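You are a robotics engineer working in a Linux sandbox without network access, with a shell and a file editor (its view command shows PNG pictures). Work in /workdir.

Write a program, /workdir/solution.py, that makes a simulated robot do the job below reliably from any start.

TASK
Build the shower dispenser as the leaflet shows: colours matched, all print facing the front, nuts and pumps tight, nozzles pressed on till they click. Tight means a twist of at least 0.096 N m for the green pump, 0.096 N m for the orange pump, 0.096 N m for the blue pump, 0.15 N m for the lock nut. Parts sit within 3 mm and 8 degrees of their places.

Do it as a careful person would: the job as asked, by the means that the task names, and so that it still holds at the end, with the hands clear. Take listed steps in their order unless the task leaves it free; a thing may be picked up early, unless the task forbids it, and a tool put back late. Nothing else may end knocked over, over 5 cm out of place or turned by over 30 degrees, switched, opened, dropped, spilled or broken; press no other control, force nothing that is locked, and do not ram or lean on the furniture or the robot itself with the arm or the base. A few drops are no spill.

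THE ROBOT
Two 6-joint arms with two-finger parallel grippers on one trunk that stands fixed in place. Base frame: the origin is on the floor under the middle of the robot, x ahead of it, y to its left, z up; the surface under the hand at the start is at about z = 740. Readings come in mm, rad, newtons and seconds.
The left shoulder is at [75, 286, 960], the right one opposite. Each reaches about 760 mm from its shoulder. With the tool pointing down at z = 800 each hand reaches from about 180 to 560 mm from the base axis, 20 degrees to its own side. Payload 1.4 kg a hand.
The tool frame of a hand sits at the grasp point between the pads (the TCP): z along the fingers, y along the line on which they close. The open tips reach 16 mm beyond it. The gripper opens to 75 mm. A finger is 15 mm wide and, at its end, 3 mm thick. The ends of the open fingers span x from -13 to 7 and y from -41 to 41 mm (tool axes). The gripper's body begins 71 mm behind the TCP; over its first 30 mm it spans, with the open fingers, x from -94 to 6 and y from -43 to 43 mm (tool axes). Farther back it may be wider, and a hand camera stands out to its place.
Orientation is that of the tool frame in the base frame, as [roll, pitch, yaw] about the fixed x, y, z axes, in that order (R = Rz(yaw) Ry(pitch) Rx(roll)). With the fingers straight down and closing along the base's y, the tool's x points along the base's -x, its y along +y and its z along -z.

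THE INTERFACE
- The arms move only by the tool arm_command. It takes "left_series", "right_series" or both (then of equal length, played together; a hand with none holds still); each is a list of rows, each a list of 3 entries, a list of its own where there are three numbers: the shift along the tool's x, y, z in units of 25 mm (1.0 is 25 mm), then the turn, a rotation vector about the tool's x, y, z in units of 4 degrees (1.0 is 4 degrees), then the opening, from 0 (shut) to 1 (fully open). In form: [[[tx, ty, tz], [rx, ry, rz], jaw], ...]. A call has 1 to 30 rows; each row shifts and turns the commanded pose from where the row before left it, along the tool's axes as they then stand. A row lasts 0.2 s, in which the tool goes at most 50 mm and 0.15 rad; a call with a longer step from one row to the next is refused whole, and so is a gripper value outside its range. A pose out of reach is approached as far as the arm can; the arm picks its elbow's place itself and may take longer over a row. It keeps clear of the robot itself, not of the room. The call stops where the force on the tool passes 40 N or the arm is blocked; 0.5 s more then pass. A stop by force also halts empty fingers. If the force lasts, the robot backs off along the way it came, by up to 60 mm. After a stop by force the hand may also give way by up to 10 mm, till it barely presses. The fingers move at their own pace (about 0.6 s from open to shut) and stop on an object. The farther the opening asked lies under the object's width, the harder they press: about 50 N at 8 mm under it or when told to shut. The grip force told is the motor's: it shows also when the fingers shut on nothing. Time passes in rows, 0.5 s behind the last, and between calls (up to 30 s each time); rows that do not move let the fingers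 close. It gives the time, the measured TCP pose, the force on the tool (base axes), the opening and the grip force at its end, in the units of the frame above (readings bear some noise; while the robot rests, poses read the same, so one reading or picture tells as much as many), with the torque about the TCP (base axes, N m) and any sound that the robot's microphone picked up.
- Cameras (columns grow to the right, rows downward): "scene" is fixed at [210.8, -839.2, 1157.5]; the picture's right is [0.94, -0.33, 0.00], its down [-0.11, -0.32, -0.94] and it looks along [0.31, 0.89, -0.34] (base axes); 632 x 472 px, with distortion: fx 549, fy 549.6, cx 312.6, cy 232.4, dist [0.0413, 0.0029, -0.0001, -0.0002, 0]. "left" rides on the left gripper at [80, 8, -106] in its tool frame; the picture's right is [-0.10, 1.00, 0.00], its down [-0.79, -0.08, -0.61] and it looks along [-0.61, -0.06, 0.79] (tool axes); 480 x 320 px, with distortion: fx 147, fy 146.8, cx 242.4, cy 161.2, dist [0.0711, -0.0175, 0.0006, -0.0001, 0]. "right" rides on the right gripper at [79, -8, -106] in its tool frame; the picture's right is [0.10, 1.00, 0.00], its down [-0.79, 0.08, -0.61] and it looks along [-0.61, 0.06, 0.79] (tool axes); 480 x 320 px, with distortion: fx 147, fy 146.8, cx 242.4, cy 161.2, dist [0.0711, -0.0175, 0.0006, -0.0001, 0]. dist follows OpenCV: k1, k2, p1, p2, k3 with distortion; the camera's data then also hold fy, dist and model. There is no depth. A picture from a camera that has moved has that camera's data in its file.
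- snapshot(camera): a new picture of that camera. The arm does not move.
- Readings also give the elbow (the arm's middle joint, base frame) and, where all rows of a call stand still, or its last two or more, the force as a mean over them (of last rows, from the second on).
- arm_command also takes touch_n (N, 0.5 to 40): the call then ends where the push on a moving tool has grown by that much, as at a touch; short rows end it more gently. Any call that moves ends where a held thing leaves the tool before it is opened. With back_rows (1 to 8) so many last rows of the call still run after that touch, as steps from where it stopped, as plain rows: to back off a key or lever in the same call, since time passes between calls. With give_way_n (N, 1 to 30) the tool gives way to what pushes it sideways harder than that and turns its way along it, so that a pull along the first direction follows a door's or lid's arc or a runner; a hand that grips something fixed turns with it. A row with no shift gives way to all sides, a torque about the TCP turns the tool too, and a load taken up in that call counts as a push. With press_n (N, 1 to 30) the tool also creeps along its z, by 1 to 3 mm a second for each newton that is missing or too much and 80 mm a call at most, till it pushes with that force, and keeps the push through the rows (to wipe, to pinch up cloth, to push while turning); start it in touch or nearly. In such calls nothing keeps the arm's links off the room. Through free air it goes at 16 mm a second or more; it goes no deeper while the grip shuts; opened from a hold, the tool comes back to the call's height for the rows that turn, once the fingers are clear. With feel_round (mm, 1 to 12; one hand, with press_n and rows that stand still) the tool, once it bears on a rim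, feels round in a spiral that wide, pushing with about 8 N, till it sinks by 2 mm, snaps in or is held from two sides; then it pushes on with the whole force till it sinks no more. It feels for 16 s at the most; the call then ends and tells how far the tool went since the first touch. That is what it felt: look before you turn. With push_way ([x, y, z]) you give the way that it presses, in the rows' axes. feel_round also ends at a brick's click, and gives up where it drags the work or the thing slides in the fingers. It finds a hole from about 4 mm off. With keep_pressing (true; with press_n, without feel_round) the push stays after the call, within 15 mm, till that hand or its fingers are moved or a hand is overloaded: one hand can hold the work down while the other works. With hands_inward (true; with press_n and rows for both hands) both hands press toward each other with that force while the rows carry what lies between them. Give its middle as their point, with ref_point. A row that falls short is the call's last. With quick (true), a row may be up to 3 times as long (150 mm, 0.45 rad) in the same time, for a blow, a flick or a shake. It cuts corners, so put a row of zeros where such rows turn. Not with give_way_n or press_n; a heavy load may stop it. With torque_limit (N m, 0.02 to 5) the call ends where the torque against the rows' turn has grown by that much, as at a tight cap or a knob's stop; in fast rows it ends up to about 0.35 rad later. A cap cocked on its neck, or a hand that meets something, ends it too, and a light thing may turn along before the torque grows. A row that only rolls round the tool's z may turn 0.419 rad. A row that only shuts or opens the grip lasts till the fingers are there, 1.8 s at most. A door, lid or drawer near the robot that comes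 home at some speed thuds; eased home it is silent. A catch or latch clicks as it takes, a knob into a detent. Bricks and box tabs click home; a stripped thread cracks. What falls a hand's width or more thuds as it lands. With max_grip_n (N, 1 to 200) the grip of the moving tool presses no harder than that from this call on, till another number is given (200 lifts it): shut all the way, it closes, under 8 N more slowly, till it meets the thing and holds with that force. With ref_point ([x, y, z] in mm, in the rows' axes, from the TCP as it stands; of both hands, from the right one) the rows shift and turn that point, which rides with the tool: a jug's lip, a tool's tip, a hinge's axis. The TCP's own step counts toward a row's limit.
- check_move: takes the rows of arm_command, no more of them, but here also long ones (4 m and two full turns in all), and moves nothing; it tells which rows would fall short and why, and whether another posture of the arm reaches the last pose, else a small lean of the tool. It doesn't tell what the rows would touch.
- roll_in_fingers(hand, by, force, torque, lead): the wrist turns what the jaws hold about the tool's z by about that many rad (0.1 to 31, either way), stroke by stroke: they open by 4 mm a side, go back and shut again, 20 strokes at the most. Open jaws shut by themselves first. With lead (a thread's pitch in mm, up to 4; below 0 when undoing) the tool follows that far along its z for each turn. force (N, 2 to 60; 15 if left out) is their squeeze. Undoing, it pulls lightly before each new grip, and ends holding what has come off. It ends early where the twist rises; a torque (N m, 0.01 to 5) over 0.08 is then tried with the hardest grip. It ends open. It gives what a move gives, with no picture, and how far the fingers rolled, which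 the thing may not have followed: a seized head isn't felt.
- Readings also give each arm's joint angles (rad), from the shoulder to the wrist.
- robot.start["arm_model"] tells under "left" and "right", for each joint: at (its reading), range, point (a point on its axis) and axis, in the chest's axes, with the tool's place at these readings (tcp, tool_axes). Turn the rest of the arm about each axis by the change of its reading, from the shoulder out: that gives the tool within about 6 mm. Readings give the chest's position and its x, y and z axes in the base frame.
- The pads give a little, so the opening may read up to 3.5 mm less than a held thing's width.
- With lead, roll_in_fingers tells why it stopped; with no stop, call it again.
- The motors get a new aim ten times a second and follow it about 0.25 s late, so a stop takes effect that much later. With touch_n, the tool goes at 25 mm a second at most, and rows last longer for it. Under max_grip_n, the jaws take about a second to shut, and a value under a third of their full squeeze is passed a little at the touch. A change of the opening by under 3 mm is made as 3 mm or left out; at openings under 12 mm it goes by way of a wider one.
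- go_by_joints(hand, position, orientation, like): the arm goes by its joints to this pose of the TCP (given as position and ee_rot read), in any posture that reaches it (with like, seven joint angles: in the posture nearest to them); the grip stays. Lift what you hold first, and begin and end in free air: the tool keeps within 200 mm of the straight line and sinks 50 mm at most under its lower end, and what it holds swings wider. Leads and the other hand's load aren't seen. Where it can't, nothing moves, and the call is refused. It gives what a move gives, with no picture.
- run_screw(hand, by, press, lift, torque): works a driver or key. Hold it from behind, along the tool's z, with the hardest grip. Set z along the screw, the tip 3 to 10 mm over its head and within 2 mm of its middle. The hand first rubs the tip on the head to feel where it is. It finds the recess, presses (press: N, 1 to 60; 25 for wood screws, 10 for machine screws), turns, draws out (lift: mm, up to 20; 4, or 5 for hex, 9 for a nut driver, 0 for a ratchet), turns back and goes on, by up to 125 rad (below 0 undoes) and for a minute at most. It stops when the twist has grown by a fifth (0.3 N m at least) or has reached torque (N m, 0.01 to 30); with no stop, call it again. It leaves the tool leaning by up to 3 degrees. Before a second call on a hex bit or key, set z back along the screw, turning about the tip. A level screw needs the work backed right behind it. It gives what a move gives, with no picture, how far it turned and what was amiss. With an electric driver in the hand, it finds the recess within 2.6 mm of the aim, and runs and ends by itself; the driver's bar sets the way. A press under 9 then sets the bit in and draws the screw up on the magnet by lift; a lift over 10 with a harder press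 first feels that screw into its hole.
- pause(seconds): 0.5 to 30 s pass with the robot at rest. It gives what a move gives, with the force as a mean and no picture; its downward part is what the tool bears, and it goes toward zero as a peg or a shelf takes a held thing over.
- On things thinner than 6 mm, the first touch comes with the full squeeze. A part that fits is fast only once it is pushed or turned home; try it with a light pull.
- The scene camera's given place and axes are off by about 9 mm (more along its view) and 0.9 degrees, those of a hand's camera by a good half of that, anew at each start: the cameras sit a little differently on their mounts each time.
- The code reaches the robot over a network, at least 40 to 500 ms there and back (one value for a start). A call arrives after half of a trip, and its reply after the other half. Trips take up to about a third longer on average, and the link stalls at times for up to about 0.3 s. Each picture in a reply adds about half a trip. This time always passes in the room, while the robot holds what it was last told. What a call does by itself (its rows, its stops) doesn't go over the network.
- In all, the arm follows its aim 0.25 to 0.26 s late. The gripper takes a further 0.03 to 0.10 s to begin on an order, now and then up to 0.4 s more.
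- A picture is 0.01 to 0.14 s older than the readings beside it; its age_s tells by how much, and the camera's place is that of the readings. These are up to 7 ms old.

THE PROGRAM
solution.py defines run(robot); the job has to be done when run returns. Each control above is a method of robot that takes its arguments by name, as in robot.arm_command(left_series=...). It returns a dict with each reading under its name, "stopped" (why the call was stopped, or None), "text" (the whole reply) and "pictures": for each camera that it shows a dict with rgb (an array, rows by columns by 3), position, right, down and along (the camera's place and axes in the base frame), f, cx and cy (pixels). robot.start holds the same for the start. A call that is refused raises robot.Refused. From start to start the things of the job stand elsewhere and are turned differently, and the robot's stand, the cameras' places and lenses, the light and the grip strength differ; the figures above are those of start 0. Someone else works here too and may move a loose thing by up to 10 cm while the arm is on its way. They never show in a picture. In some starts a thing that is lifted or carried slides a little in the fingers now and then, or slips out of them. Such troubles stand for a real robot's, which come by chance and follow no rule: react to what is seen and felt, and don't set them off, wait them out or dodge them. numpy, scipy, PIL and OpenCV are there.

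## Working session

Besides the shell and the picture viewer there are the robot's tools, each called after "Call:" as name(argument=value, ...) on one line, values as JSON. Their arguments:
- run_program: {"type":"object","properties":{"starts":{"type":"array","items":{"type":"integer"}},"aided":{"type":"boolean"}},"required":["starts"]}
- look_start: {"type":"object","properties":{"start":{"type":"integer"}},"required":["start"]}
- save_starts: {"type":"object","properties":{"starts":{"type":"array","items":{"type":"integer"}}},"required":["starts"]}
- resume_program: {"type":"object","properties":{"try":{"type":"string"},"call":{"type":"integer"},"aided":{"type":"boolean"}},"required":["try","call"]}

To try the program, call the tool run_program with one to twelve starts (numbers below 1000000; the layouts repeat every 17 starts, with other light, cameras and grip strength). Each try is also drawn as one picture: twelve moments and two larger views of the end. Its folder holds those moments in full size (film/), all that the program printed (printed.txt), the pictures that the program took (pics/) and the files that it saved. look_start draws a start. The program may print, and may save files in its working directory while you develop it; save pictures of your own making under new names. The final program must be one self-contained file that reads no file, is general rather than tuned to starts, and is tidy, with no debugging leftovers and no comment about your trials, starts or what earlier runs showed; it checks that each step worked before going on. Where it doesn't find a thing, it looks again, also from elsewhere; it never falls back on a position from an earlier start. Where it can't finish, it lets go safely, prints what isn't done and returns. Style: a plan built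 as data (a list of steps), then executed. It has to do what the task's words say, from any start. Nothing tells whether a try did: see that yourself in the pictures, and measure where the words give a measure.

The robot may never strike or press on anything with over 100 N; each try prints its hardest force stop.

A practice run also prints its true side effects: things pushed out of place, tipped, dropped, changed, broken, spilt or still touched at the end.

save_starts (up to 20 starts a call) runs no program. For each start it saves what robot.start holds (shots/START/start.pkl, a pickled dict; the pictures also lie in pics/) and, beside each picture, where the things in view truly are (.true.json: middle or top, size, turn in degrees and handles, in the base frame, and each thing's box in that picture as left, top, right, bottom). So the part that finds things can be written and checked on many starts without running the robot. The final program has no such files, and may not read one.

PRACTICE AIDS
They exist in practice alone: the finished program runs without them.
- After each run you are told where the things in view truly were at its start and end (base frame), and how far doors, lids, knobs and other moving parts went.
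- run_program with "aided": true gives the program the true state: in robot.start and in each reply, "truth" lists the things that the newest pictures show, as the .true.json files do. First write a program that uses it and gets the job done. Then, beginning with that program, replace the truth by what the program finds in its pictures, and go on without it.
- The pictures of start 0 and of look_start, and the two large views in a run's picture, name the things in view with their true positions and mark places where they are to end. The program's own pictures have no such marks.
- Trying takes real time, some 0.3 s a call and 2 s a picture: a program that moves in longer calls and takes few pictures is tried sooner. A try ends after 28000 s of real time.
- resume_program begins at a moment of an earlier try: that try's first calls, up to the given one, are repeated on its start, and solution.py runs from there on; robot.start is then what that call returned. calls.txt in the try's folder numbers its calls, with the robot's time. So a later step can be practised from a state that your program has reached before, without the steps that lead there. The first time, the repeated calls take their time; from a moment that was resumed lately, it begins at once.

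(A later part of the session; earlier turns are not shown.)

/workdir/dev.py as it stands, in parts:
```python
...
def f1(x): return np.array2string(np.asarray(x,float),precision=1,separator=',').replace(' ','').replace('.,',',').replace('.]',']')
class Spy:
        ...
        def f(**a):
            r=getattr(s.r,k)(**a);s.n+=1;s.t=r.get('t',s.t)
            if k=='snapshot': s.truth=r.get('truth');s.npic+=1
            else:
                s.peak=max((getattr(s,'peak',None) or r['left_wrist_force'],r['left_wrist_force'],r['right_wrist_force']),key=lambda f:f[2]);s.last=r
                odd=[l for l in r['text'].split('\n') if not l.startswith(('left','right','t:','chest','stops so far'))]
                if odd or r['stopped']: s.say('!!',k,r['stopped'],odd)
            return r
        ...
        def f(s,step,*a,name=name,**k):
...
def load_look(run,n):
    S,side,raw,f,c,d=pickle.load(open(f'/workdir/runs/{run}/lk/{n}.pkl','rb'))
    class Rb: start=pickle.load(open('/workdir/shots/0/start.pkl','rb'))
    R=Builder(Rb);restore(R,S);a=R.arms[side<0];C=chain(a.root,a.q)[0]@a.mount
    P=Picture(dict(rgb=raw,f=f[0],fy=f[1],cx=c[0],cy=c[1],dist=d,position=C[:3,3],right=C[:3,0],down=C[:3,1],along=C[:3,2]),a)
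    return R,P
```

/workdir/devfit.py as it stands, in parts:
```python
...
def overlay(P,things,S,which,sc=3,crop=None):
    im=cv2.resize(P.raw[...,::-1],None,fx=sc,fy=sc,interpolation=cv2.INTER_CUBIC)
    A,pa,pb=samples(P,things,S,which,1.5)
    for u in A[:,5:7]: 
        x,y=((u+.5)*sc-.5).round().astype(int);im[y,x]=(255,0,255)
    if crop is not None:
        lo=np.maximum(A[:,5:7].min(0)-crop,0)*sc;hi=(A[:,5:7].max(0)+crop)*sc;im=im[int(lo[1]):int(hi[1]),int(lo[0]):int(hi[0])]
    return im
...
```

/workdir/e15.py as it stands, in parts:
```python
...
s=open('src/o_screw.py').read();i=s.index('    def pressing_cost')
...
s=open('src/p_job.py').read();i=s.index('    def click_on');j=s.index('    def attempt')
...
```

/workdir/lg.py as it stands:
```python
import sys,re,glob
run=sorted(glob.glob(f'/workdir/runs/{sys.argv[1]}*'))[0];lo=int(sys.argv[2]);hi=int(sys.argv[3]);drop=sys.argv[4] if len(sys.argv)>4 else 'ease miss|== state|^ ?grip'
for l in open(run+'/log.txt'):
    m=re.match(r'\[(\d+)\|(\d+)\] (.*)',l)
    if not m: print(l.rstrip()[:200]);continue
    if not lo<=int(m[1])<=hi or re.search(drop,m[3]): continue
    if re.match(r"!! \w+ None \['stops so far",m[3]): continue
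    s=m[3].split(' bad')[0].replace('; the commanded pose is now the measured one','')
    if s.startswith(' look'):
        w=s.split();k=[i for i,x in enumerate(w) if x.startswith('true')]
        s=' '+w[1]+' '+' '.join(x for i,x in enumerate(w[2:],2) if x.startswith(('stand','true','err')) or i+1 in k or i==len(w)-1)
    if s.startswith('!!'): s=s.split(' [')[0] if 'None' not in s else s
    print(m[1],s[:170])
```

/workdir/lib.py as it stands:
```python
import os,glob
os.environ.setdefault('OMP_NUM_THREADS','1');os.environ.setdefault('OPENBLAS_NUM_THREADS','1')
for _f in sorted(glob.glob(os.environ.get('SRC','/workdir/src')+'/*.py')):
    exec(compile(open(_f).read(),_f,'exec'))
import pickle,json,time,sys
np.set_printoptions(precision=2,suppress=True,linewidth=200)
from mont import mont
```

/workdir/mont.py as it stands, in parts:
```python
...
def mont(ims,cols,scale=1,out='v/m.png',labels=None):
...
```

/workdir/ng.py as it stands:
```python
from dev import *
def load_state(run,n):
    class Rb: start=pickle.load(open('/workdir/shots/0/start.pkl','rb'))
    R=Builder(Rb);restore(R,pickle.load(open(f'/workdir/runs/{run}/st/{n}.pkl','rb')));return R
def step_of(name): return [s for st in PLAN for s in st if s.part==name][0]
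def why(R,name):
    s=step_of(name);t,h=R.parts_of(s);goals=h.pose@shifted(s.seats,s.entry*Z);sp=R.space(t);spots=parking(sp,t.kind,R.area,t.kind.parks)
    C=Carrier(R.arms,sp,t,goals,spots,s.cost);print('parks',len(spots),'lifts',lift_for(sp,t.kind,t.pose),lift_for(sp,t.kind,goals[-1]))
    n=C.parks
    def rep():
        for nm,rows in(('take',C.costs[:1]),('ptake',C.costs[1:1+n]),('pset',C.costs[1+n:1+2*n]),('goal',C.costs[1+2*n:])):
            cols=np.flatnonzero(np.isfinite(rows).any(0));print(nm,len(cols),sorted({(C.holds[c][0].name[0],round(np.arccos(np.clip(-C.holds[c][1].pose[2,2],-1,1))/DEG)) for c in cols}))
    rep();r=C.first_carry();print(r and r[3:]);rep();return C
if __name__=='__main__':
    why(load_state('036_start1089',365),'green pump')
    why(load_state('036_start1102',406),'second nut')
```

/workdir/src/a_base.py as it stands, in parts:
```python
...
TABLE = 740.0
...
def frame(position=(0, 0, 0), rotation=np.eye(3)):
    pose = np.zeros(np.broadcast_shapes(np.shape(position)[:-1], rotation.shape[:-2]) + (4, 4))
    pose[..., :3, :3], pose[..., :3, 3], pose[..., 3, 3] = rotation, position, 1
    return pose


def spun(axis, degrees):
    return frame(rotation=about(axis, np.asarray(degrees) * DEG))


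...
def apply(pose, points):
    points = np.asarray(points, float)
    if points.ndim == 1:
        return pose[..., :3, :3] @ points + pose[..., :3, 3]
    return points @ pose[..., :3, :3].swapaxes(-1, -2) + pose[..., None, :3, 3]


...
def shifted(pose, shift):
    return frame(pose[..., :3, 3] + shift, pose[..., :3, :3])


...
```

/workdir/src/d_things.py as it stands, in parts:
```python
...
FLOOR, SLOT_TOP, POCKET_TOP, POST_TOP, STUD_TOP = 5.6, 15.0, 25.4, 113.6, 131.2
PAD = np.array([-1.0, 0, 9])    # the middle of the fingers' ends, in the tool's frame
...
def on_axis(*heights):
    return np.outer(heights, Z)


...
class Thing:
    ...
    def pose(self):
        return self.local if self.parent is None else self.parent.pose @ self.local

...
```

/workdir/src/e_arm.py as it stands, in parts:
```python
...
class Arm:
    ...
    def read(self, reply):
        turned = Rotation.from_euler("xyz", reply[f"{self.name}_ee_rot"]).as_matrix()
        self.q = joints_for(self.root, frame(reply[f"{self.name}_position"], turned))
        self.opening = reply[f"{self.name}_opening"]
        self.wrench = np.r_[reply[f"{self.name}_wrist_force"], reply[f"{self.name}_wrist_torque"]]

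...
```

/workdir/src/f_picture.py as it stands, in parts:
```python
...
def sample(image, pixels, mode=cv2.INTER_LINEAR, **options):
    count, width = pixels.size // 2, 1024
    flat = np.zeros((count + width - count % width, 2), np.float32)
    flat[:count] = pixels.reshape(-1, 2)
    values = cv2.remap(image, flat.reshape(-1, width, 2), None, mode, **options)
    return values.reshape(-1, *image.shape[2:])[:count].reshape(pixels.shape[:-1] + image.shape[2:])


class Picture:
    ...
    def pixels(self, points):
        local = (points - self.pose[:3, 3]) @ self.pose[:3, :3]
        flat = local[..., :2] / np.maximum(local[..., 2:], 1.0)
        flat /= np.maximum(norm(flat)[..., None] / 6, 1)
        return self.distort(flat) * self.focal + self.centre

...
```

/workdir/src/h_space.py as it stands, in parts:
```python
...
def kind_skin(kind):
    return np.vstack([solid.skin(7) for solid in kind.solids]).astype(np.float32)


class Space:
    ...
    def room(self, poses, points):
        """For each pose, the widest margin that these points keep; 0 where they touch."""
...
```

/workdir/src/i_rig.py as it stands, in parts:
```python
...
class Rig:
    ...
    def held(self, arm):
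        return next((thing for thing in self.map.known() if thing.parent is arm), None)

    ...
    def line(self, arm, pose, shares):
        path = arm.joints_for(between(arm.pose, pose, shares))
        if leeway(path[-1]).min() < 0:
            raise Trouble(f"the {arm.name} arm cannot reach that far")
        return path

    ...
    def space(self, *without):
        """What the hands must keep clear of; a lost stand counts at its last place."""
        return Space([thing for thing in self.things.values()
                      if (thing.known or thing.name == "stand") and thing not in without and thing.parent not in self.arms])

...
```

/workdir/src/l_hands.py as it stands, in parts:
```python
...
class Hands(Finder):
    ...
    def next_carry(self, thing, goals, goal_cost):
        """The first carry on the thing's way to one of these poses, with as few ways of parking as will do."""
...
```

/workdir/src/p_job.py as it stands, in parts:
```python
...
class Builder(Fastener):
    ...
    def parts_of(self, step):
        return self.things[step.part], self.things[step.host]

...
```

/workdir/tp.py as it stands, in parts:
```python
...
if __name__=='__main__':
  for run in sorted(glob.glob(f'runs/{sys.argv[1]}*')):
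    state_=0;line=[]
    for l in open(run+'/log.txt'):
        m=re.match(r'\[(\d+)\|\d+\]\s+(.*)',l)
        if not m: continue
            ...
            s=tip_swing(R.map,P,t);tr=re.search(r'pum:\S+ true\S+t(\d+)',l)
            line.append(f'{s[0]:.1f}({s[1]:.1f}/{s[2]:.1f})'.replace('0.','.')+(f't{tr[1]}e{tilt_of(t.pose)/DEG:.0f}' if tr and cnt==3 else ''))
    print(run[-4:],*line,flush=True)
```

View /workdir/v/m.png

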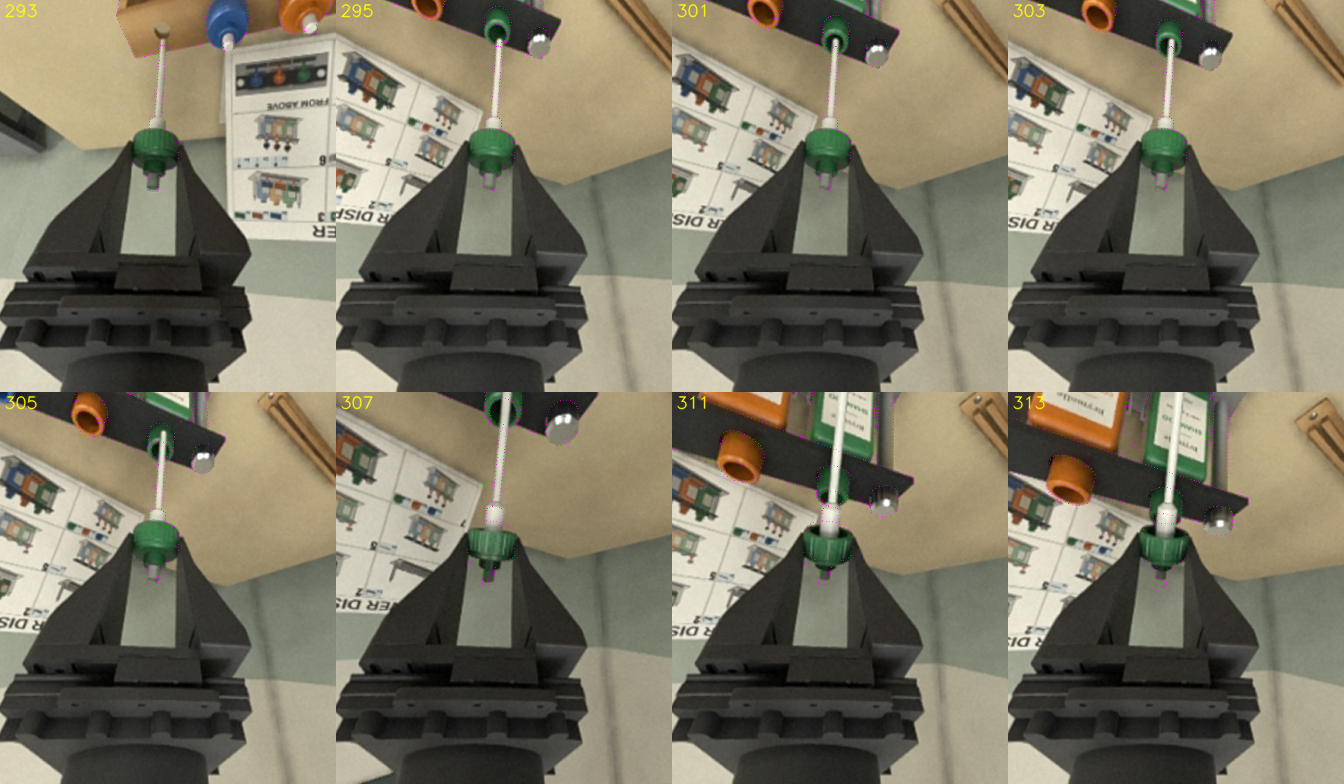

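```bash
cd /workdir; cat devv.py | sed -n 1,80p; sed -n 120,140p dev.py; for r in 1088 1093 1079; do grep -n -A22 "STEP .* pump" runs/036_start$r/log.txt | grep -E "look|feel_in|insert" | cut -c1-90 | head -14; done
```

```text
from lib import *
def load_run(run):
    L=pickle.load(open(f'runs/{run}/log.pkl','rb'));st=int(run.split('start')[1])
    S=pickle.load(open(f'shots/{st%17}/start.pkl','rb'))
    if st>=17:
        for h in('left','right'):
            j=json.load(open(f'runs/{run}/pics/000_{h}.json'));d=dict(S['pictures'][h]);d['rgb']=cv2.imread(f'runs/{run}/pics/000_{h}.png')[...,::-1]
            S['pictures'][h]=d
    return S,L
def truth_poses(truth):
    out={};nuts=['first nut','second nut']
    for t in truth:
        T=frame([*t['centre'][:2],t['foot_top_z'][0]],about(Z,t['yaw']*DEG));n=t['name'].replace('dispenser ','').replace('lock ','')
        if 'nozzle' in n: T=T@frame([0,11.5,0])
        if n=='nut':
            if not nuts: continue
            n=nuts.pop(0)
        out[n]=T
    return out
def all_truth(st):
    T={}
    for c in ('scene','left','right'):
        for t in json.load(open(f'/workdir/shots/{st%17}/pics/000_{c}.true.json'))['things']: T[(t['name'],tuple(t['centre']))]=t
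    return truth_poses(T.values())
def overlay(M,P,things=None,sc=2,hand=True,crop=None):
    im=cv2.resize(P.raw[...,::-1],None,fx=sc,fy=sc,interpolation=cv2.INTER_CUBIC)
    def dots(u,c):
        for x,y in ((u[P.shows(u,1)]+.5)*sc-.5).round().astype(int): im[y,x]=c
    for t in things or M.known():
        e=M.edge_points(P,t);dots(P.pixels(apply(t.pose,e[0])),(255,0,255))
    if hand:
        a,b,_=P.hand.lines(apply(inverse(P.tool),P.pose[:3,3]));pts=(a[:,None]+(b-a)[:,None]*np.linspace(0,1,25)[:,None]).reshape(-1,3)
        pts=pts[pts[:,2]>-90];dots(P.pixels(apply(P.tool,pts)),(0,255,255))
    if crop: im=im[crop[1]*sc:crop[3]*sc,crop[0]*sc:crop[2]*sc]
    return im
def errors(M,T,show=True):
    names=[n for n in T if n in M.things and M.things[n].known]
    T=dict(T)
    if 'first nut' in names:
        nuts=[T['first nut'],T['second nut']]
        for n in('first nut','second nut'):
            if M.things[n].known: T[n]=min(nuts,key=lambda p:norm(p[:3,3]-M.things[n].pose[:3,3]))
    A=np.array([M.things[n].pose[:2,3] for n in names]);B=np.array([T[n][:2,3] for n in names]);ok=norm(A-B)<35
    a,b=A-A[ok].mean(0),B-B[ok].mean(0);an=np.arctan2((a[ok,0]*b[ok,1]-a[ok,1]*b[ok,0]).sum(),(a*b)[ok].sum());e=a@about(Z,an)[:2,:2].T-b
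    out={}
    for n,x in zip(names,e):
        y=wrap(yaw_of(M.things[n].pose)+an-yaw_of(T[n]))/DEG;k=M.things[n].kind
        per=90 if 'flask' in n else 180 if n=='bar' or 'plate' in n else 360
        out[n]=(norm(x),0 if k.round else (y+per/2)%per-per/2,M.things[n].pose[2,3]-T[n][2,3])
    if show: print(' gauge',A[ok].mean(0)-B[ok].mean(0),round(an/DEG,2),' '.join(f"{n[0]}{n.split()[-1][:3]}:{v[0]:.1f}/{v[1]:.0f}" for n,v in out.items()),'MISSING',[n for n,t in M.things.items() if not t.known])
    return out
def load_survey(run):
    M0,Ps=pickle.load(open(f'runs/{run}/survey.pkl','rb'));st=int(run.split('start')[1])
    M=Map(pickle.load(open(f'shots/{st}/start.pkl','rb')))
    for P in Ps: P.arm=M.arms[P.arm.side<0];P.place()
    return M0,M,Ps,all_truth(st)
def depth_in(kind, points):
    """How deep the deepest of the points lies in the shape; below zero outside."""
    return np.max([-(points @ solid.planes[:, :3].T + solid.planes[:, 3]).max(-1).min(-1)
                   for solid in kind.solids], 0)


        done=getattr(R,'done',[])
        left=R.carry_out([[s for s in stage if s.part not in done] for stage in PLAN[:stages]]);R.withdraw();print('left',[s.part for s in left])
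    except KeyboardInterrupt: print('gave up')
    except Exception: traceback.print_exc(file=R.robot.log);print('crash')
    R.robot.say('END cpu',time.process_time(),'pics',R.robot.npic)
def load_look(run,n):
    S,side,raw,f,c,d=pickle.load(open(f'/workdir/runs/{run}/lk/{n}.pkl','rb'))
    class Rb: start=pickle.load(open('/workdir/shots/0/start.pkl','rb'))
    R=Builder(Rb);restore(R,S);a=R.arms[side<0];C=chain(a.root,a.q)[0]@a.mount
    P=Picture(dict(rgb=raw,f=f[0],fy=f[1],cx=c[0],cy=c[1],dist=d,position=C[:3,3],right=C[:3,0],down=C[:3,1],along=C[:3,2]),a)
    return R,P
359-[389|965]  look r gpum:.72  bad
362-[393|973]  look r gpum:.75  bad
363-[395|978]  look r bar:.94 fnut:.44 gfla:.84 gpum:.73  bad
364-[395|978] insert green pump
366-[397|982]  look r stand:.71 bar:.91 fnut:.57 gfla:.68 ofla:.98 gpum:.74  bad
368-[399|985]  look r bar:.94 fnut:.43 gfla:.74 ofla:.99 gpum:.74  bad
370-[401|988]  look r stand:.84 bar:.89 fnut:.55 gfla:.66 ofla:.98 gpum:.70  bad
371-[401|988]  feel_in True [0,0,0] -4.5
372-[401|988] insert green pump
374-[403|992]  look r stand:.82 bar:.84 fnut:.58 gfla:.60 gnam:.88 ofla:.71 gpum:.72  bad
376-[405|996]  look r stand:.91 bar:.85 fnut:.68 gfla:.56 gnam:.71 ofla:.61 bfla:.73 gpum:
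378-[407|999]  look r stand:.78 bar:.86 fnut:.56 gfla:.55 gnam:.83 ofla:.58 bfla:.79 gpum:
413-[441|1094]  look r opum:.78  bad bfla
417-[446|1104]  look r opum:.81  bad
282-[308|863]  look r gpum:.76  bad
285-[312|871]  look r gpum:.59  bad
286-[314|877]  look r bar:.85 fnut:.44 gfla:.80 gpum:.73  bad
287-[314|877] insert green pump
289-[316|881]  look r bar:.87 fnut:.40 gfla:.71 gpum:.74  bad
291-[318|885]  look r bar:.88 fnut:.41 gfla:.81 gpum:.75  bad
293-[320|888]  look r bar:.89 fnut:.48 gfla:.75 gpum:.73  bad
295-[322|892]  look r bar:.90 fnut:.43 gfla:.80 gpum:.75  bad
297-[324|896]  look r stand:.69 bar:.87 fnut:.50 gfla:.72 ofla:.98 gpum:.78  bad
298-[324|896]  feel_in True [0,0,0] -4.8
299-[324|896] insert green pump
301-[326|900]  look r stand:.78 bar:.81 fnut:.50 gfla:.00 gnam:.84 ofla:.69 gpum:.68  bad
333-[359|997]  look r opum:.80  bad
337-[364|1008]  look r opum:.83  badgrep: runs/036_start1079/log.txt: No such file or directory
```

```bash
cd /workdir; cat > tz.py <<'E'
from dev import *
import glob
def crop(run,n,half=26,sc=6):
    run=sorted(glob.glob(f'runs/{run}*'))[0][5:]
    R,P=load_look(run,n);t=R.held(P.arm);u=P.pixels(t.pose[:3,3]).round().astype(int)
    im=overlay(R.map,P,sc=sc,hand=False)
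    im=cv2.copyMakeBorder(im,200,200,200,200,0)
    return im[200+(u[1]-half)*sc:200+(u[1]+half)*sc,200+(u[0]-half)*sc:200+(u[0]+half)*sc]
if __name__=='__main__':
    L=eval(sys.argv[1]);mont([crop(r,n) for r,n in L],4,1,labels=[f'{r[-4:]} {n}' for r,n in L])
E
python3 tz.py "[('036_start1089',n) for n in (295,301,303,305)]+[('036_start1088',n) for n in (395,397,399,401)]+[('036_start1093',n) for n in (314,320,322,324)]"
```

```text
(no output)
```

View /workdir/v/m.png

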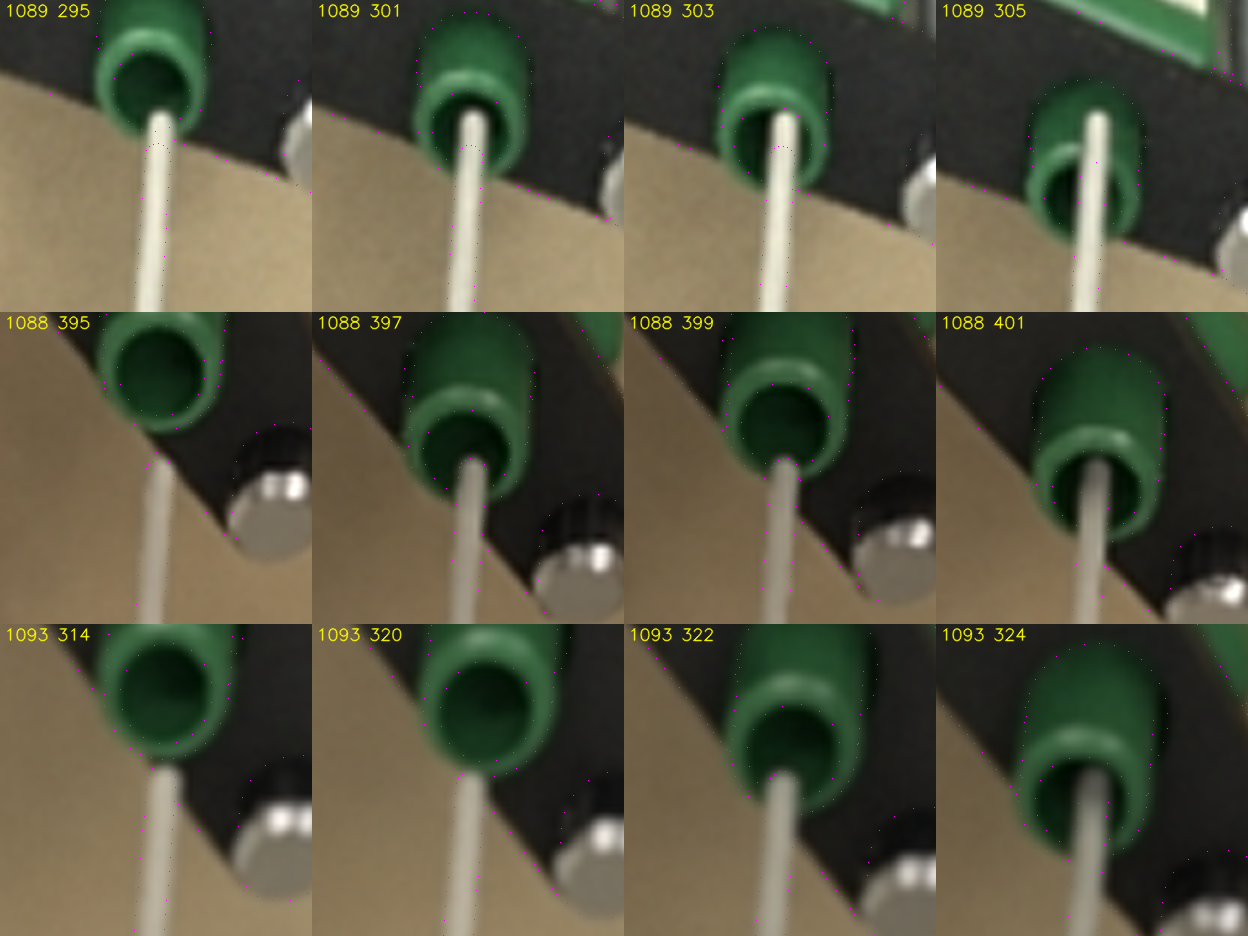

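```bash
cd /workdir; cat > top.py <<'E'
from ng import *
def top(R,centre,extra=(),half=220,sc=2):
    sp=R.space();h=sp.maps[0].reshape(sp.CELLS)
    im=cv2.applyColorMap(np.uint8(np.clip((h-TABLE+8)*1.6,0,255)),cv2.COLORMAP_VIRIDIS)
    im=cv2.resize(im,None,fx=2*sc,fy=2*sc,interpolation=cv2.INTER_NEAREST)
    for pts,c in extra:
        for x,y in ((pts[:,:2]-sp.CORNER)*sc).astype(int):
            if 0<=x<im.shape[0] and 0<=y<im.shape[1]: im[x,y]=c
    im=cv2.copyMakeBorder(im,*[half*sc]*4,0)
    x,y=((centre[:2]-sp.CORNER)*sc).astype(int)
    return im[x:x+2*half*sc,y:y+2*half*sc][::-1,::-1].copy()
if __name__=='__main__':
    ims=[]
    for run,n,name in (('036_start1089',365,'green pump'),('036_start1102',406,'second nut')):
        R=load_state(run,n);t=R.things[name];print(t.known,t.pose.round(2));why(R,name)
        ims.append(top(R,t.middle,[(apply(t.pose,kind_skin(t.kind)),(0,0,255))],half=170))
    mont(ims,2,1)
E
python3 top.py; python3 lg.py 036_start1089 345 366 '== state' | cut -c1-200
```

```text
True [[  -0.02   -0.      1.    221.42]
 [   1.     -0.      0.02 -282.37]
 [  -0.      1.      0.    755.86]
 [   0.      0.      0.      1.  ]]
parks 87 lifts 45.0 125.0
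take 10 [('r', 52), ('r', 62), ('r', 72), ('r', 82)]
ptake 26 [('l', 42), ('l', 52), ('l', 62), ('l', 72), ('l', 82), ('l', 122), ('l', 130), ('r', 42), ('r', 52), ('r', 62), ('r', 72), ('r', 82), ('r', 122), ('r', 130)]
pset 48 [('l', 30), ('l', 40), ('l', 42), ('l', 52), ('l', 62), ('l', 72), ('l', 82), ('l', 122), ('l', 130), ('r', 30), ('r', 40), ('r', 42), ('r', 52), ('r', 62), ('r', 72), ('r', 82), ('r', 122), ('r', 130)]
goal 408 [('l', 30), ('l', 40), ('l', 42), ('l', 52), ('l', 62), ('l', 72), ('l', 82), ('r', 10), ('r', 20), ('r', 30), ('r', 40), ('r', 42), ('r', 52), ('r', 62), ('r', 72), ('r', 82)]
None
take 0 []
ptake 26 [('l', 42), ('l', 52), ('l', 62), ('l', 72), ('l', 82), ('l', 122), ('l', 130), ('r', 42), ('r', 52), ('r', 62), ('r', 72), ('r', 82), ('r', 122), ('r', 130)]
pset 48 [('l', 30), ('l', 40), ('l', 42), ('l', 52), ('l', 62), ('l', 72), ('l', 82), ('l', 122), ('l', 130), ('r', 30), ('r', 40), ('r', 42), ('r', 52), ('r', 62), ('r', 72), ('r', 82), ('r', 122), ('r', 130)]
goal 408 [('l', 30), ('l', 40), ('l', 42), ('l', 52), ('l', 62), ('l', 72), ('l', 82), ('r', 10), ('r', 20), ('r', 30), ('r', 40), ('r', 42), ('r', 52), ('r', 62), ('r', 72), ('r', 82)]
True [[ -0.7   -0.72   0.   480.73]
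 [  0.72  -0.7    0.   -95.63]
 [  0.     0.     1.   739.97]
 [  0.     0.     0.     1.  ]]
parks 336 lifts 45.0 45.0
take 118 [('l', 30), ('l', 40), ('l', 50), ('r', 0), ('r', 10), ('r', 15), ('r', 20), ('r', 30), ('r', 40), ('r', 50)]
ptake 384 [('l', 0), ('l', 10), ('l', 15), ('l', 20), ('l', 30), ('l', 40), ('l', 41), ('l', 50), ('l', 55), ('l', 57), ('l', 68), ('l', 75), ('l', 85), ('l', 95), ('l', 105), ('l', 112), ('l', 123), ('l', 125), ('l', 139), ('r', 0), ('r', 10), ('r', 15), ('r', 20), ('r', 30), ('r', 40), ('r', 41), ('r', 50), ('r', 55), ('r', 57), ('r', 68), ('r', 75), ('r', 85), ('r', 95), ('r', 105), ('r', 112), ('r', 123), ('r', 125), ('r', 139)]
pset 458 [('l', 0), ('l', 10), ('l', 15), ('l', 20), ('l', 30), ('l', 40), ('l', 41), ('l', 50), ('l', 55), ('l', 57), ('l', 68), ('l', 75), ('l', 85), ('l', 95), ('l', 105), ('l', 112), ('l', 123), ('l', 125), ('l', 131), ('l', 139), ('l', 147), ('r', 0), ('r', 10), ('r', 15), ('r', 20), ('r', 30), ('r', 40), ('r', 41), ('r', 50), ('r', 55), ('r', 57), ('r', 68), ('r', 75), ('r', 85), ('r', 95), ('r', 105), ('r', 112), ('r', 123), ('r', 125), ('r', 131), ('r', 139), ('r', 147)]
goal 456 [('l', 20), ('l', 30), ('l', 40), ('l', 41), ('l', 50), ('l', 55), ('l', 57), ('l', 68), ('l', 75), ('l', 85), ('r', 0), ('r', 10), ('r', 15), ('r', 20), ('r', 30), ('r', 40), ('r', 41), ('r', 50), ('r', 55), ('r', 57), ('r', 68), ('r', 75), ('r', 85)]
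None
take 0 []
ptake 384 [('l', 0), ('l', 10), ('l', 15), ('l', 20), ('l', 30), ('l', 40), ('l', 41), ('l', 50), ('l', 55), ('l', 57), ('l', 68), ('l', 75), ('l', 85), ('l', 95), ('l', 105), ('l', 112), ('l', 123), ('l', 125), ('l', 139), ('r', 0), ('r', 10), ('r', 15), ('r', 20), ('r', 30), ('r', 40), ('r', 41), ('r', 50), ('r', 55), ('r', 57), ('r', 68), ('r', 75), ('r', 85), ('r', 95), ('r', 105), ('r', 112), ('r', 123), ('r', 125), ('r', 139)]
pset 458 [('l', 0), ('l', 10), ('l', 15), ('l', 20), ('l', 30), ('l', 40), ('l', 41), ('l', 50), ('l', 55), ('l', 57), ('l', 68), ('l', 75), ('l', 85), ('l', 95), ('l', 105), ('l', 112), ('l', 123), ('l', 125), ('l', 131), ('l', 139), ('l', 147), ('r', 0), ('r', 10), ('r', 15), ('r', 20), ('r', 30), ('r', 40), ('r', 41), ('r', 50), ('r', 55), ('r', 57), ('r', 68), ('r', 75), ('r', 85), ('r', 95), ('r', 105), ('r', 112), ('r', 123), ('r', 125), ('r', 131), ('r', 139), ('r', 147)]
goal 456 [('l', 20), ('l', 30), ('l', 40), ('l', 41), ('l', 50), ('l', 55), ('l', 57), ('l', 68), ('l', 75), ('l', 85), ('r', 0), ('r', 10), ('r', 15), ('r', 20), ('r', 30), ('r', 40), ('r', 41), ('r', 50), ('r', 55), ('r', 57), ('r', 68), ('r', 75), ('r', 85)]
345 TROUBLE green pump the green pump did not go in ['attempt', 'screw_on', 'bring', 'insert', 'insert']
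345 STEP green pump
345  rebase 0 8
350  ease miss [-0.1,0.7,0.5] [0,0.3,-0.1] lag [-2.8,-2.3,6,-8.4,1.2,4.3]
352  grip [47.6] -> 47.6 0.0
353 search green pump [345,-280.6,807]
355  r 
357  r 
359  r 
361  r 
363  r 
365  r 
365  found [288.4,-280.9,755.9] tilt 90 yaw 166 [0] 
365 TROUBLE green pump no grasp takes the green pump to its place ['attempt', 'screw_on', 'bring', 'fetch', 'next_carry']
365 STEP green pump
365  rebase 0 1
```

View /workdir/v/m.png

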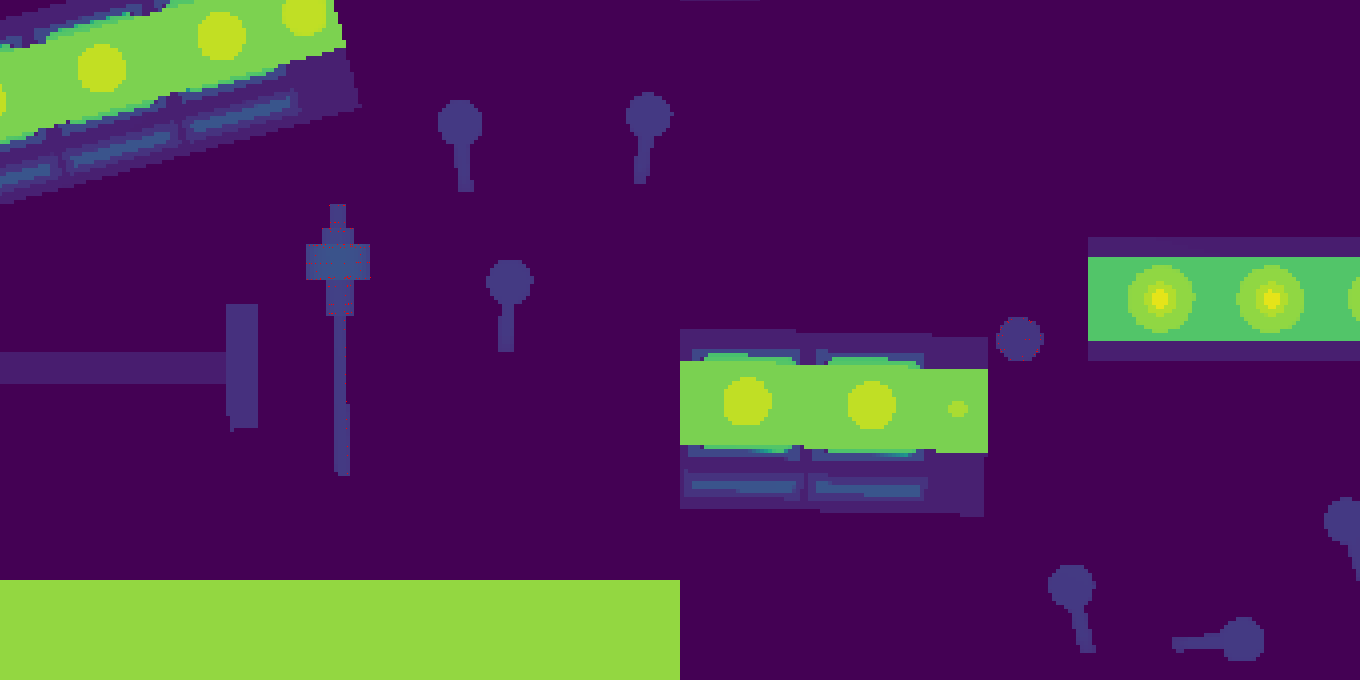

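```bash
cd /workdir; for r in runs/036_*; do echo "== ${r: -4}"; grep -E "search|found|TROUBLE" $r/log.txt | grep -v "== state" | cut -c1-110 | awk '/search/{s=$0;next} {if(s!=""){print s, "|", $2,$3,$4,$5; s=""} else print}' | head -9; done; head -5 runs/036_start1089/calls.txt; ls runs/036_start1089 runs/036_start1089/pics | head -30
```

```text
== 1088
[320|768] TROUBLE first nut the arm was stopped: stopped in row 16 (left hand): the held thing left the tool; 
[373|932] TROUBLE second nut the arm was stopped: stopped in row 11 (right hand): the held thing left the tool
== 1089
[137|290] TROUBLE orange nameplate the arm was stopped: stopped in row 13 (right hand): the force on the tool 
[345|820] TROUBLE green pump the green pump did not go in ['attempt', 'screw_on', 'bring', 'insert', 'insert']
[353|840] search green pump [345,-280.6,807] | found [288.4,-280.9,755.9] tilt 90
[365|872] TROUBLE green pump no grasp takes the green pump to its place ['attempt', 'screw_on', 'bring', 'fetc
[368|882] search green pump [288.4,-280.9,755.9] | found [288.7,-281,755.9] tilt 90
[380|916] TROUBLE green pump no grasp takes the green pump to its place ['attempt', 'screw_on', 'bring', 'fetc
[420|1004] TROUBLE orange pump the arm was stopped: stopped in row 21 (right hand): the held thing left the to
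[482|1139] search green pump [288.7,-281,755.9] | found [288.9,-281,756.3] tilt 88
[494|1176] TROUBLE green pump no grasp takes the green pump to its place ['attempt', 'screw_on', 'bring', 'fet
== 1091
[215|452] TROUBLE blue nameplate the arm was stopped: stopped in row 1 (right hand): the held thing left the t
== 1093
== 1094
== 1096
[49|115] search stand [573,72.3,805] | found [572.1,73.7,805.6] tilt 0
== 1097
== 1100
== 1101
[42|114] TROUBLE stand the stand slipped out of the fingers ['attempt', 'slide_stand', 'slide_along', 'slide_a
[46|120] search stand [452.4,-52.2,842.9] | found [437.5,-10.8,805.6] tilt 0
[61|164] search stand [434.3,-13.2,806.1] | found [448.5,-14.9,805.7] tilt 0
[577|1369] TROUBLE green nozzle the green nozzle did not click ['attempt', 'click_on']
[577|1369] search green nozzle [457.4,28.3,900.9] | found [457,26.7,900.7] tilt 3
[655|1522] TROUBLE blue nozzle the arm was stopped: stopped in row 5 (right hand): the force on the tool passe
== 1102
[38|94] TROUBLE stand the fingers did not close on the second nut ['attempt', 'slide_stand', 'put_aside', 'fet
[67|154] search stand [440.1,27,803.4] | found [442,41.3,805.5] tilt 0
[169|391] TROUBLE green nameplate the green nameplate did not go all the way down ['attempt', 'set_in', 'push_
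[292|659] TROUBLE bar the bar did not go all the way down ['attempt', 'set_in', 'push_home']
[346|802] search second nut [441.8,-42,748] | found [483.7,-96.1,749] tilt 31
[359|838] TROUBLE second nut no grasp takes the second nut to its place ['attempt', 'screw_on', 'bring', 'fetc
[362|848] search second nut [483.7,-96.1,749] | found [481.7,-96.9,748] tilt 0
[374|880] TROUBLE second nut no grasp takes the second nut to its place ['attempt', 'screw_on', 'bring', 'fetc
[377|895] search second nut [481.7,-96.9,748] | found [482.9,-97.5,748] tilt 0
== 1103
[54|148] TROUBLE green flask the fingers did not close on the green flask ['attempt', 'set_in', 'bring', 'fetc
[58|155] search green flask [276.2,212.4,781.7] | found [268.2,219.9,772.2] tilt 83
[248|598] TROUBLE blue nameplate no grasp takes the blue nameplate to its place ['attempt', 'set_in', 'bring',
[251|609] search blue nameplate [293,148.6,758.2] | found [296,148.5,759] tilt 171
[280|689] TROUBLE blue nameplate the blue nameplate slipped out of the fingers ['attempt', 'set_in', 'bring', 
[284|696] search blue nameplate [364.1,-6.1,743.4] | found [360.1,-10.4,741.9] tilt 90
[322|807] TROUBLE blue nameplate the blue nameplate slipped out of the fingers ['attempt', 'set_in', 'bring', 
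[326|813] search blue nameplate [317.8,-126.1,799.5] | found [299.1,-125.3,741.9] tilt 90
[378|943] TROUBLE bar the fingers did not get round the bar ['attempt', 'set_in', 'bring', 'fetch', 'take', 't
== 1104
[43|98] search stand [394.8,-46.2,805] | found [396.5,-41.3,805.7] tilt 0
[65|154] search green flask [237.7,230.5,806.7] | found [238.5,231.1,805.1] tilt 0
[496|1132] TROUBLE green nozzle the fingers did not close on the green nozzle ['attempt', 'click_on', 'bring',
[500|1138] search green nozzle [431.1,-220.2,748.6] | found [359.5,-198,748.9] tilt 0
[518|1189] TROUBLE green nozzle the fingers did not get round the green nozzle ['attempt', 'click_on', 'bring'
[521|1194] search green nozzle [360,-198.9,748.9] | found [359.9,-198.7,748.9] tilt 0
1 1.0 s go_by_joints
2 1.8 s go_by_joints
3 4.0 s arm_command
4 6.3 s arm_command
5 8.7 s arm_command
runs/036_start1089:
calls.txt
film
film.png
lk
log.txt
pics
printed.txt
solution.py
st

runs/036_start1089/pics:
000_left.json
000_left.png
000_right.json
000_right.png
000_scene.json
000_scene.png
007_left.json
007_left.png
010_left.json
010_left.png
012_left.json
012_left.png
015_left.json
015_left.png
017_left.json
017_left.png
019_left.json
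019_left.png
```

```bash
cd /workdir; cat > mv.py <<'E'
from ng import *
import glob,re,time
rng=np.random.default_rng(int(sys.argv[2]));res=[]
for run in sorted(glob.glob('runs/036_*')):
    L=open(run+'/log.txt').read().split('\n');sts=sorted(int(f[:-4]) for f in os.listdir(run+'/st'))
    for name in eval(sys.argv[1]):
        ns=[int(re.match(r'\[(\d+)',l)[1]) for l in L if l.endswith('STEP '+name)]
        if not ns: continue
        n=max(s for s in sts if s<=ns[0]);R=load_state(run[5:],n);s=step_of(name);t,h=R.parts_of(s);p0=t.pose;sp=R.space(t);out=''
        for k in range(int(sys.argv[3])):
            while True:
                a=rng.uniform(0,2*np.pi);p=shifted(p0@spun(Z,rng.uniform(-30,30)),rng.uniform(40,100)*np.array([np.cos(a),np.sin(a),0]))
                if sp.room(shifted(p,2*Z)[None],kind_skin(t.kind))[0]>=10 and p[0,3]>215: break
            t.local=p
            try: c=R.next_carry(t,h.pose@shifted(s.seats,s.entry*Z),s.cost);out+='.'
            except NoGrasp: out+=f' X{f1(p[:2,3])}';res.append((run[5:],n,name,p))
        print(run[-4:],name,out,flush=True)
pickle.dump(res,open(f'mv{sys.argv[2]}.pkl','wb'))
E
(timeout 170 python3 mv.py "['first nut','green flask']" 1 6 > mv1.txt 2>&1 &) ; timeout 170 python3 mv.py "['orange nozzle']" 2 8; cat mv1.txt
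```

```text
1088 orange nozzle ........
1091 orange nozzle ........
1093 orange nozzle ........
1094 orange nozzle ........
1096 orange nozzle ........
1097 orange nozzle ........
1100 orange nozzle ........
1101 orange nozzle ........
1103 orange nozzle ........
1104 orange nozzle ........
1088 first nut ......
1088 green flask ......
1089 first nut ......
1089 green flask ......
1091 first nut ......
1091 green flask ......
1093 first nut ......
1093 green flask ......
1094 first nut ......
1094 green flask ......
1096 first nut ......
```

```bash
cd /workdir; cat > tp2.py <<'E'
from dev import *
import glob,re
def tip(picture,load):
    swings=np.arange(-30,30.1,.5)
    ways=frame(PAD)@spun(Y,swings)@frame(-PAD)@load.local
    probes=on_axis(*np.arange(-12,11,2))[:,None]+5.5*np.outer([0,-1,1],load.local[1,:3])
    pixels=picture.pixels(apply(load.parent.pose@ways,probes.reshape(-1,3)))
    light=sample((picture.raw*picture.gain).min(-1),pixels).reshape(len(swings),-1,3)
    tube,beside=light[...,0],light[...,1:].max(-1)
    ridge=np.clip((tube-beside)/np.maximum(np.median(tube[:,6:],1)[:,None]-beside,25),0,1)
    sc=ridge[:,6:].mean(1)-ridge[:,:6].mean(1)
    k=sc.argmax();far=np.abs(swings-swings[k])>6
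    near=sc>sc[k]-.1
    return swings[near&~far].mean(),sc[k],sc[far].max(),sc[60]
if __name__=='__main__':
  for run in sorted(glob.glob(f'runs/{sys.argv[1]}*')):
    on=False;line=[]
    for l in open(run+'/log.txt'):
        m=re.match(r'\[(\d+)\|\d+\]\s+(.*)',l)
        if not m: continue
        if m[2].startswith('take') : on='pump' in m[2];line+=['|']*on
        if m[2].startswith('feel_in'): on=False
        if m[2].startswith('look') and on:
            R,P=load_look(run[5:],int(m[1]));t=R.held(P.arm)
            if not t or t.pose[2,3]<TABLE+FLOOR+133: continue
            s=tip(P,t)
            line.append(f'{s[0]:.1f}({s[1]:.1f}/{s[2]:.1f})'.replace('0.','.')+(f'#{m[1]}' if abs(s[0])>1.4 or s[1]<.6 else ''))
    print(run[-4:],*line,flush=True)
E
timeout 500 python3 tp2.py 036
```

```text
1088 | .8(1.0/.6) .8(.9/.7) .8(.9/.6) | 1.0(.9/.5) 1.2(.9/.6) 1.2(.9/.5) 1.2(.9/.5) | 1.2(.9/.3) 1.0(.9/.4) 1.0(.9/.4) 1.0(.9/.5)
1089 | 4.5(.9/.3)#295 4.5(.9/.4)#297 4.2(.9/.5)#299 4.5(.9/.5)#301 4.5(.9/.2)#303 | .5(.9/.3) 1.0(.9/.3) 1.0(.9/.3) | 1.5(.9/.5)#444 1.2(.9/.2) 1.0(.9/.3) 1.0(.9/.3)
1091 | 1.0(.9/.3) 1.2(1.0/.2) 1.0(.9/.3) 1.0(.9/.3) 1.0(.9/.3) | 1.0(1.0/.3) 1.5(.9/.3)#423 1.5(.9/.3)#425 1.0(.9/.3) | 1.2(.9/.3) 1.0(.9/.2) 1.0(1.0/.2) 1.5(.9/.3)#483 1.0(.9/.3)
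1093 | .5(1.0/.5) .8(.9/.6) .8(.9/.6) .5(1.0/.6) .8(.9/.7) | .8(.9/.5) .8(.9/.5) .8(.9/.5) .8(.9/.5) .8(.9/.6) | 3.5(.9/.4)#425 3.5(.9/.4)#427 3.2(.9/.4)#429
1094 | .8(1.0/.4) .8(1.0/.4) .8(1.0/.3) .8(1.0/.4) | 1.0(1.0/.3) 1.0(1.0/.9) 1.2(1.0/.5) 1.0(1.0/.9) 1.0(1.0/.8) | 1.0(.9/.2) 1.0(.9/.3) 1.5(.9/.5)#510 1.5(.9/.4)#512
1096 | .8(.9/.6) .5(1.0/.5) .5(1.0/.5) .5(.9/.5) | .5(.9/.4) .8(.9/.6) 1.0(1.0/.5) 1.0(.9/.5) | .8(1.0/.7) .8(1.0/.7) 1.0(.9/.6) .8(1.0/.7)
1097 | 1.0(1.0/.3) 1.0(1.0/.3) 1.0(1.0/.3) .5(1.0/.4) | .8(.9/.2) .8(.9/.4) 1.0(.9/.2) | 1.2(.9/.4) 1.2(1.0/.4) 1.2(1.0/.3)
1100 | .8(.9/.3) .8(.9/.3) .8(.9/.4) | 1.0(1.0/.2) 1.0(.9/.2) 1.0(.9/.2) 1.0(.9/.2) | .8(1.0/.2) 1.0(.9/.3) 1.0(1.0/.3) 1.0(1.0/.3)
1101 | .8(1.0/.5) 1.0(1.0/.4) | 1.0(.9/.2) 1.0(.9/.5) 1.2(.9/.5) 1.0(1.0/.2) 1.2(.9/.5) | 1.0(1.0/.9) 1.0(.9/.6) 1.0(.9/.9)
1102
1103 | .8(.9/.9) .8(.9/.8) .8(.9/.8) .8(.9/.9) .8(.9/.7) | 1.0(.9/.3) 1.0(.9/.8) 1.2(.9/.3) | 1.0(.9/.3) 1.0(.9/.4) 1.2(.9/.3) 1.0(.9/.2) 1.2(.9/.4)
1104 | 1.2(.8/.4) 1.2(.8/.2) 1.0(.9/.4) .8(.9/.3) | 1.2(.9/.5) 1.0(.9/.3) 1.0(.9/.3) | 1.8(.9/.6)#446 1.0(.9/.5) .8(.9/.6) .8(.9/.5) .8(.9/.5)
```

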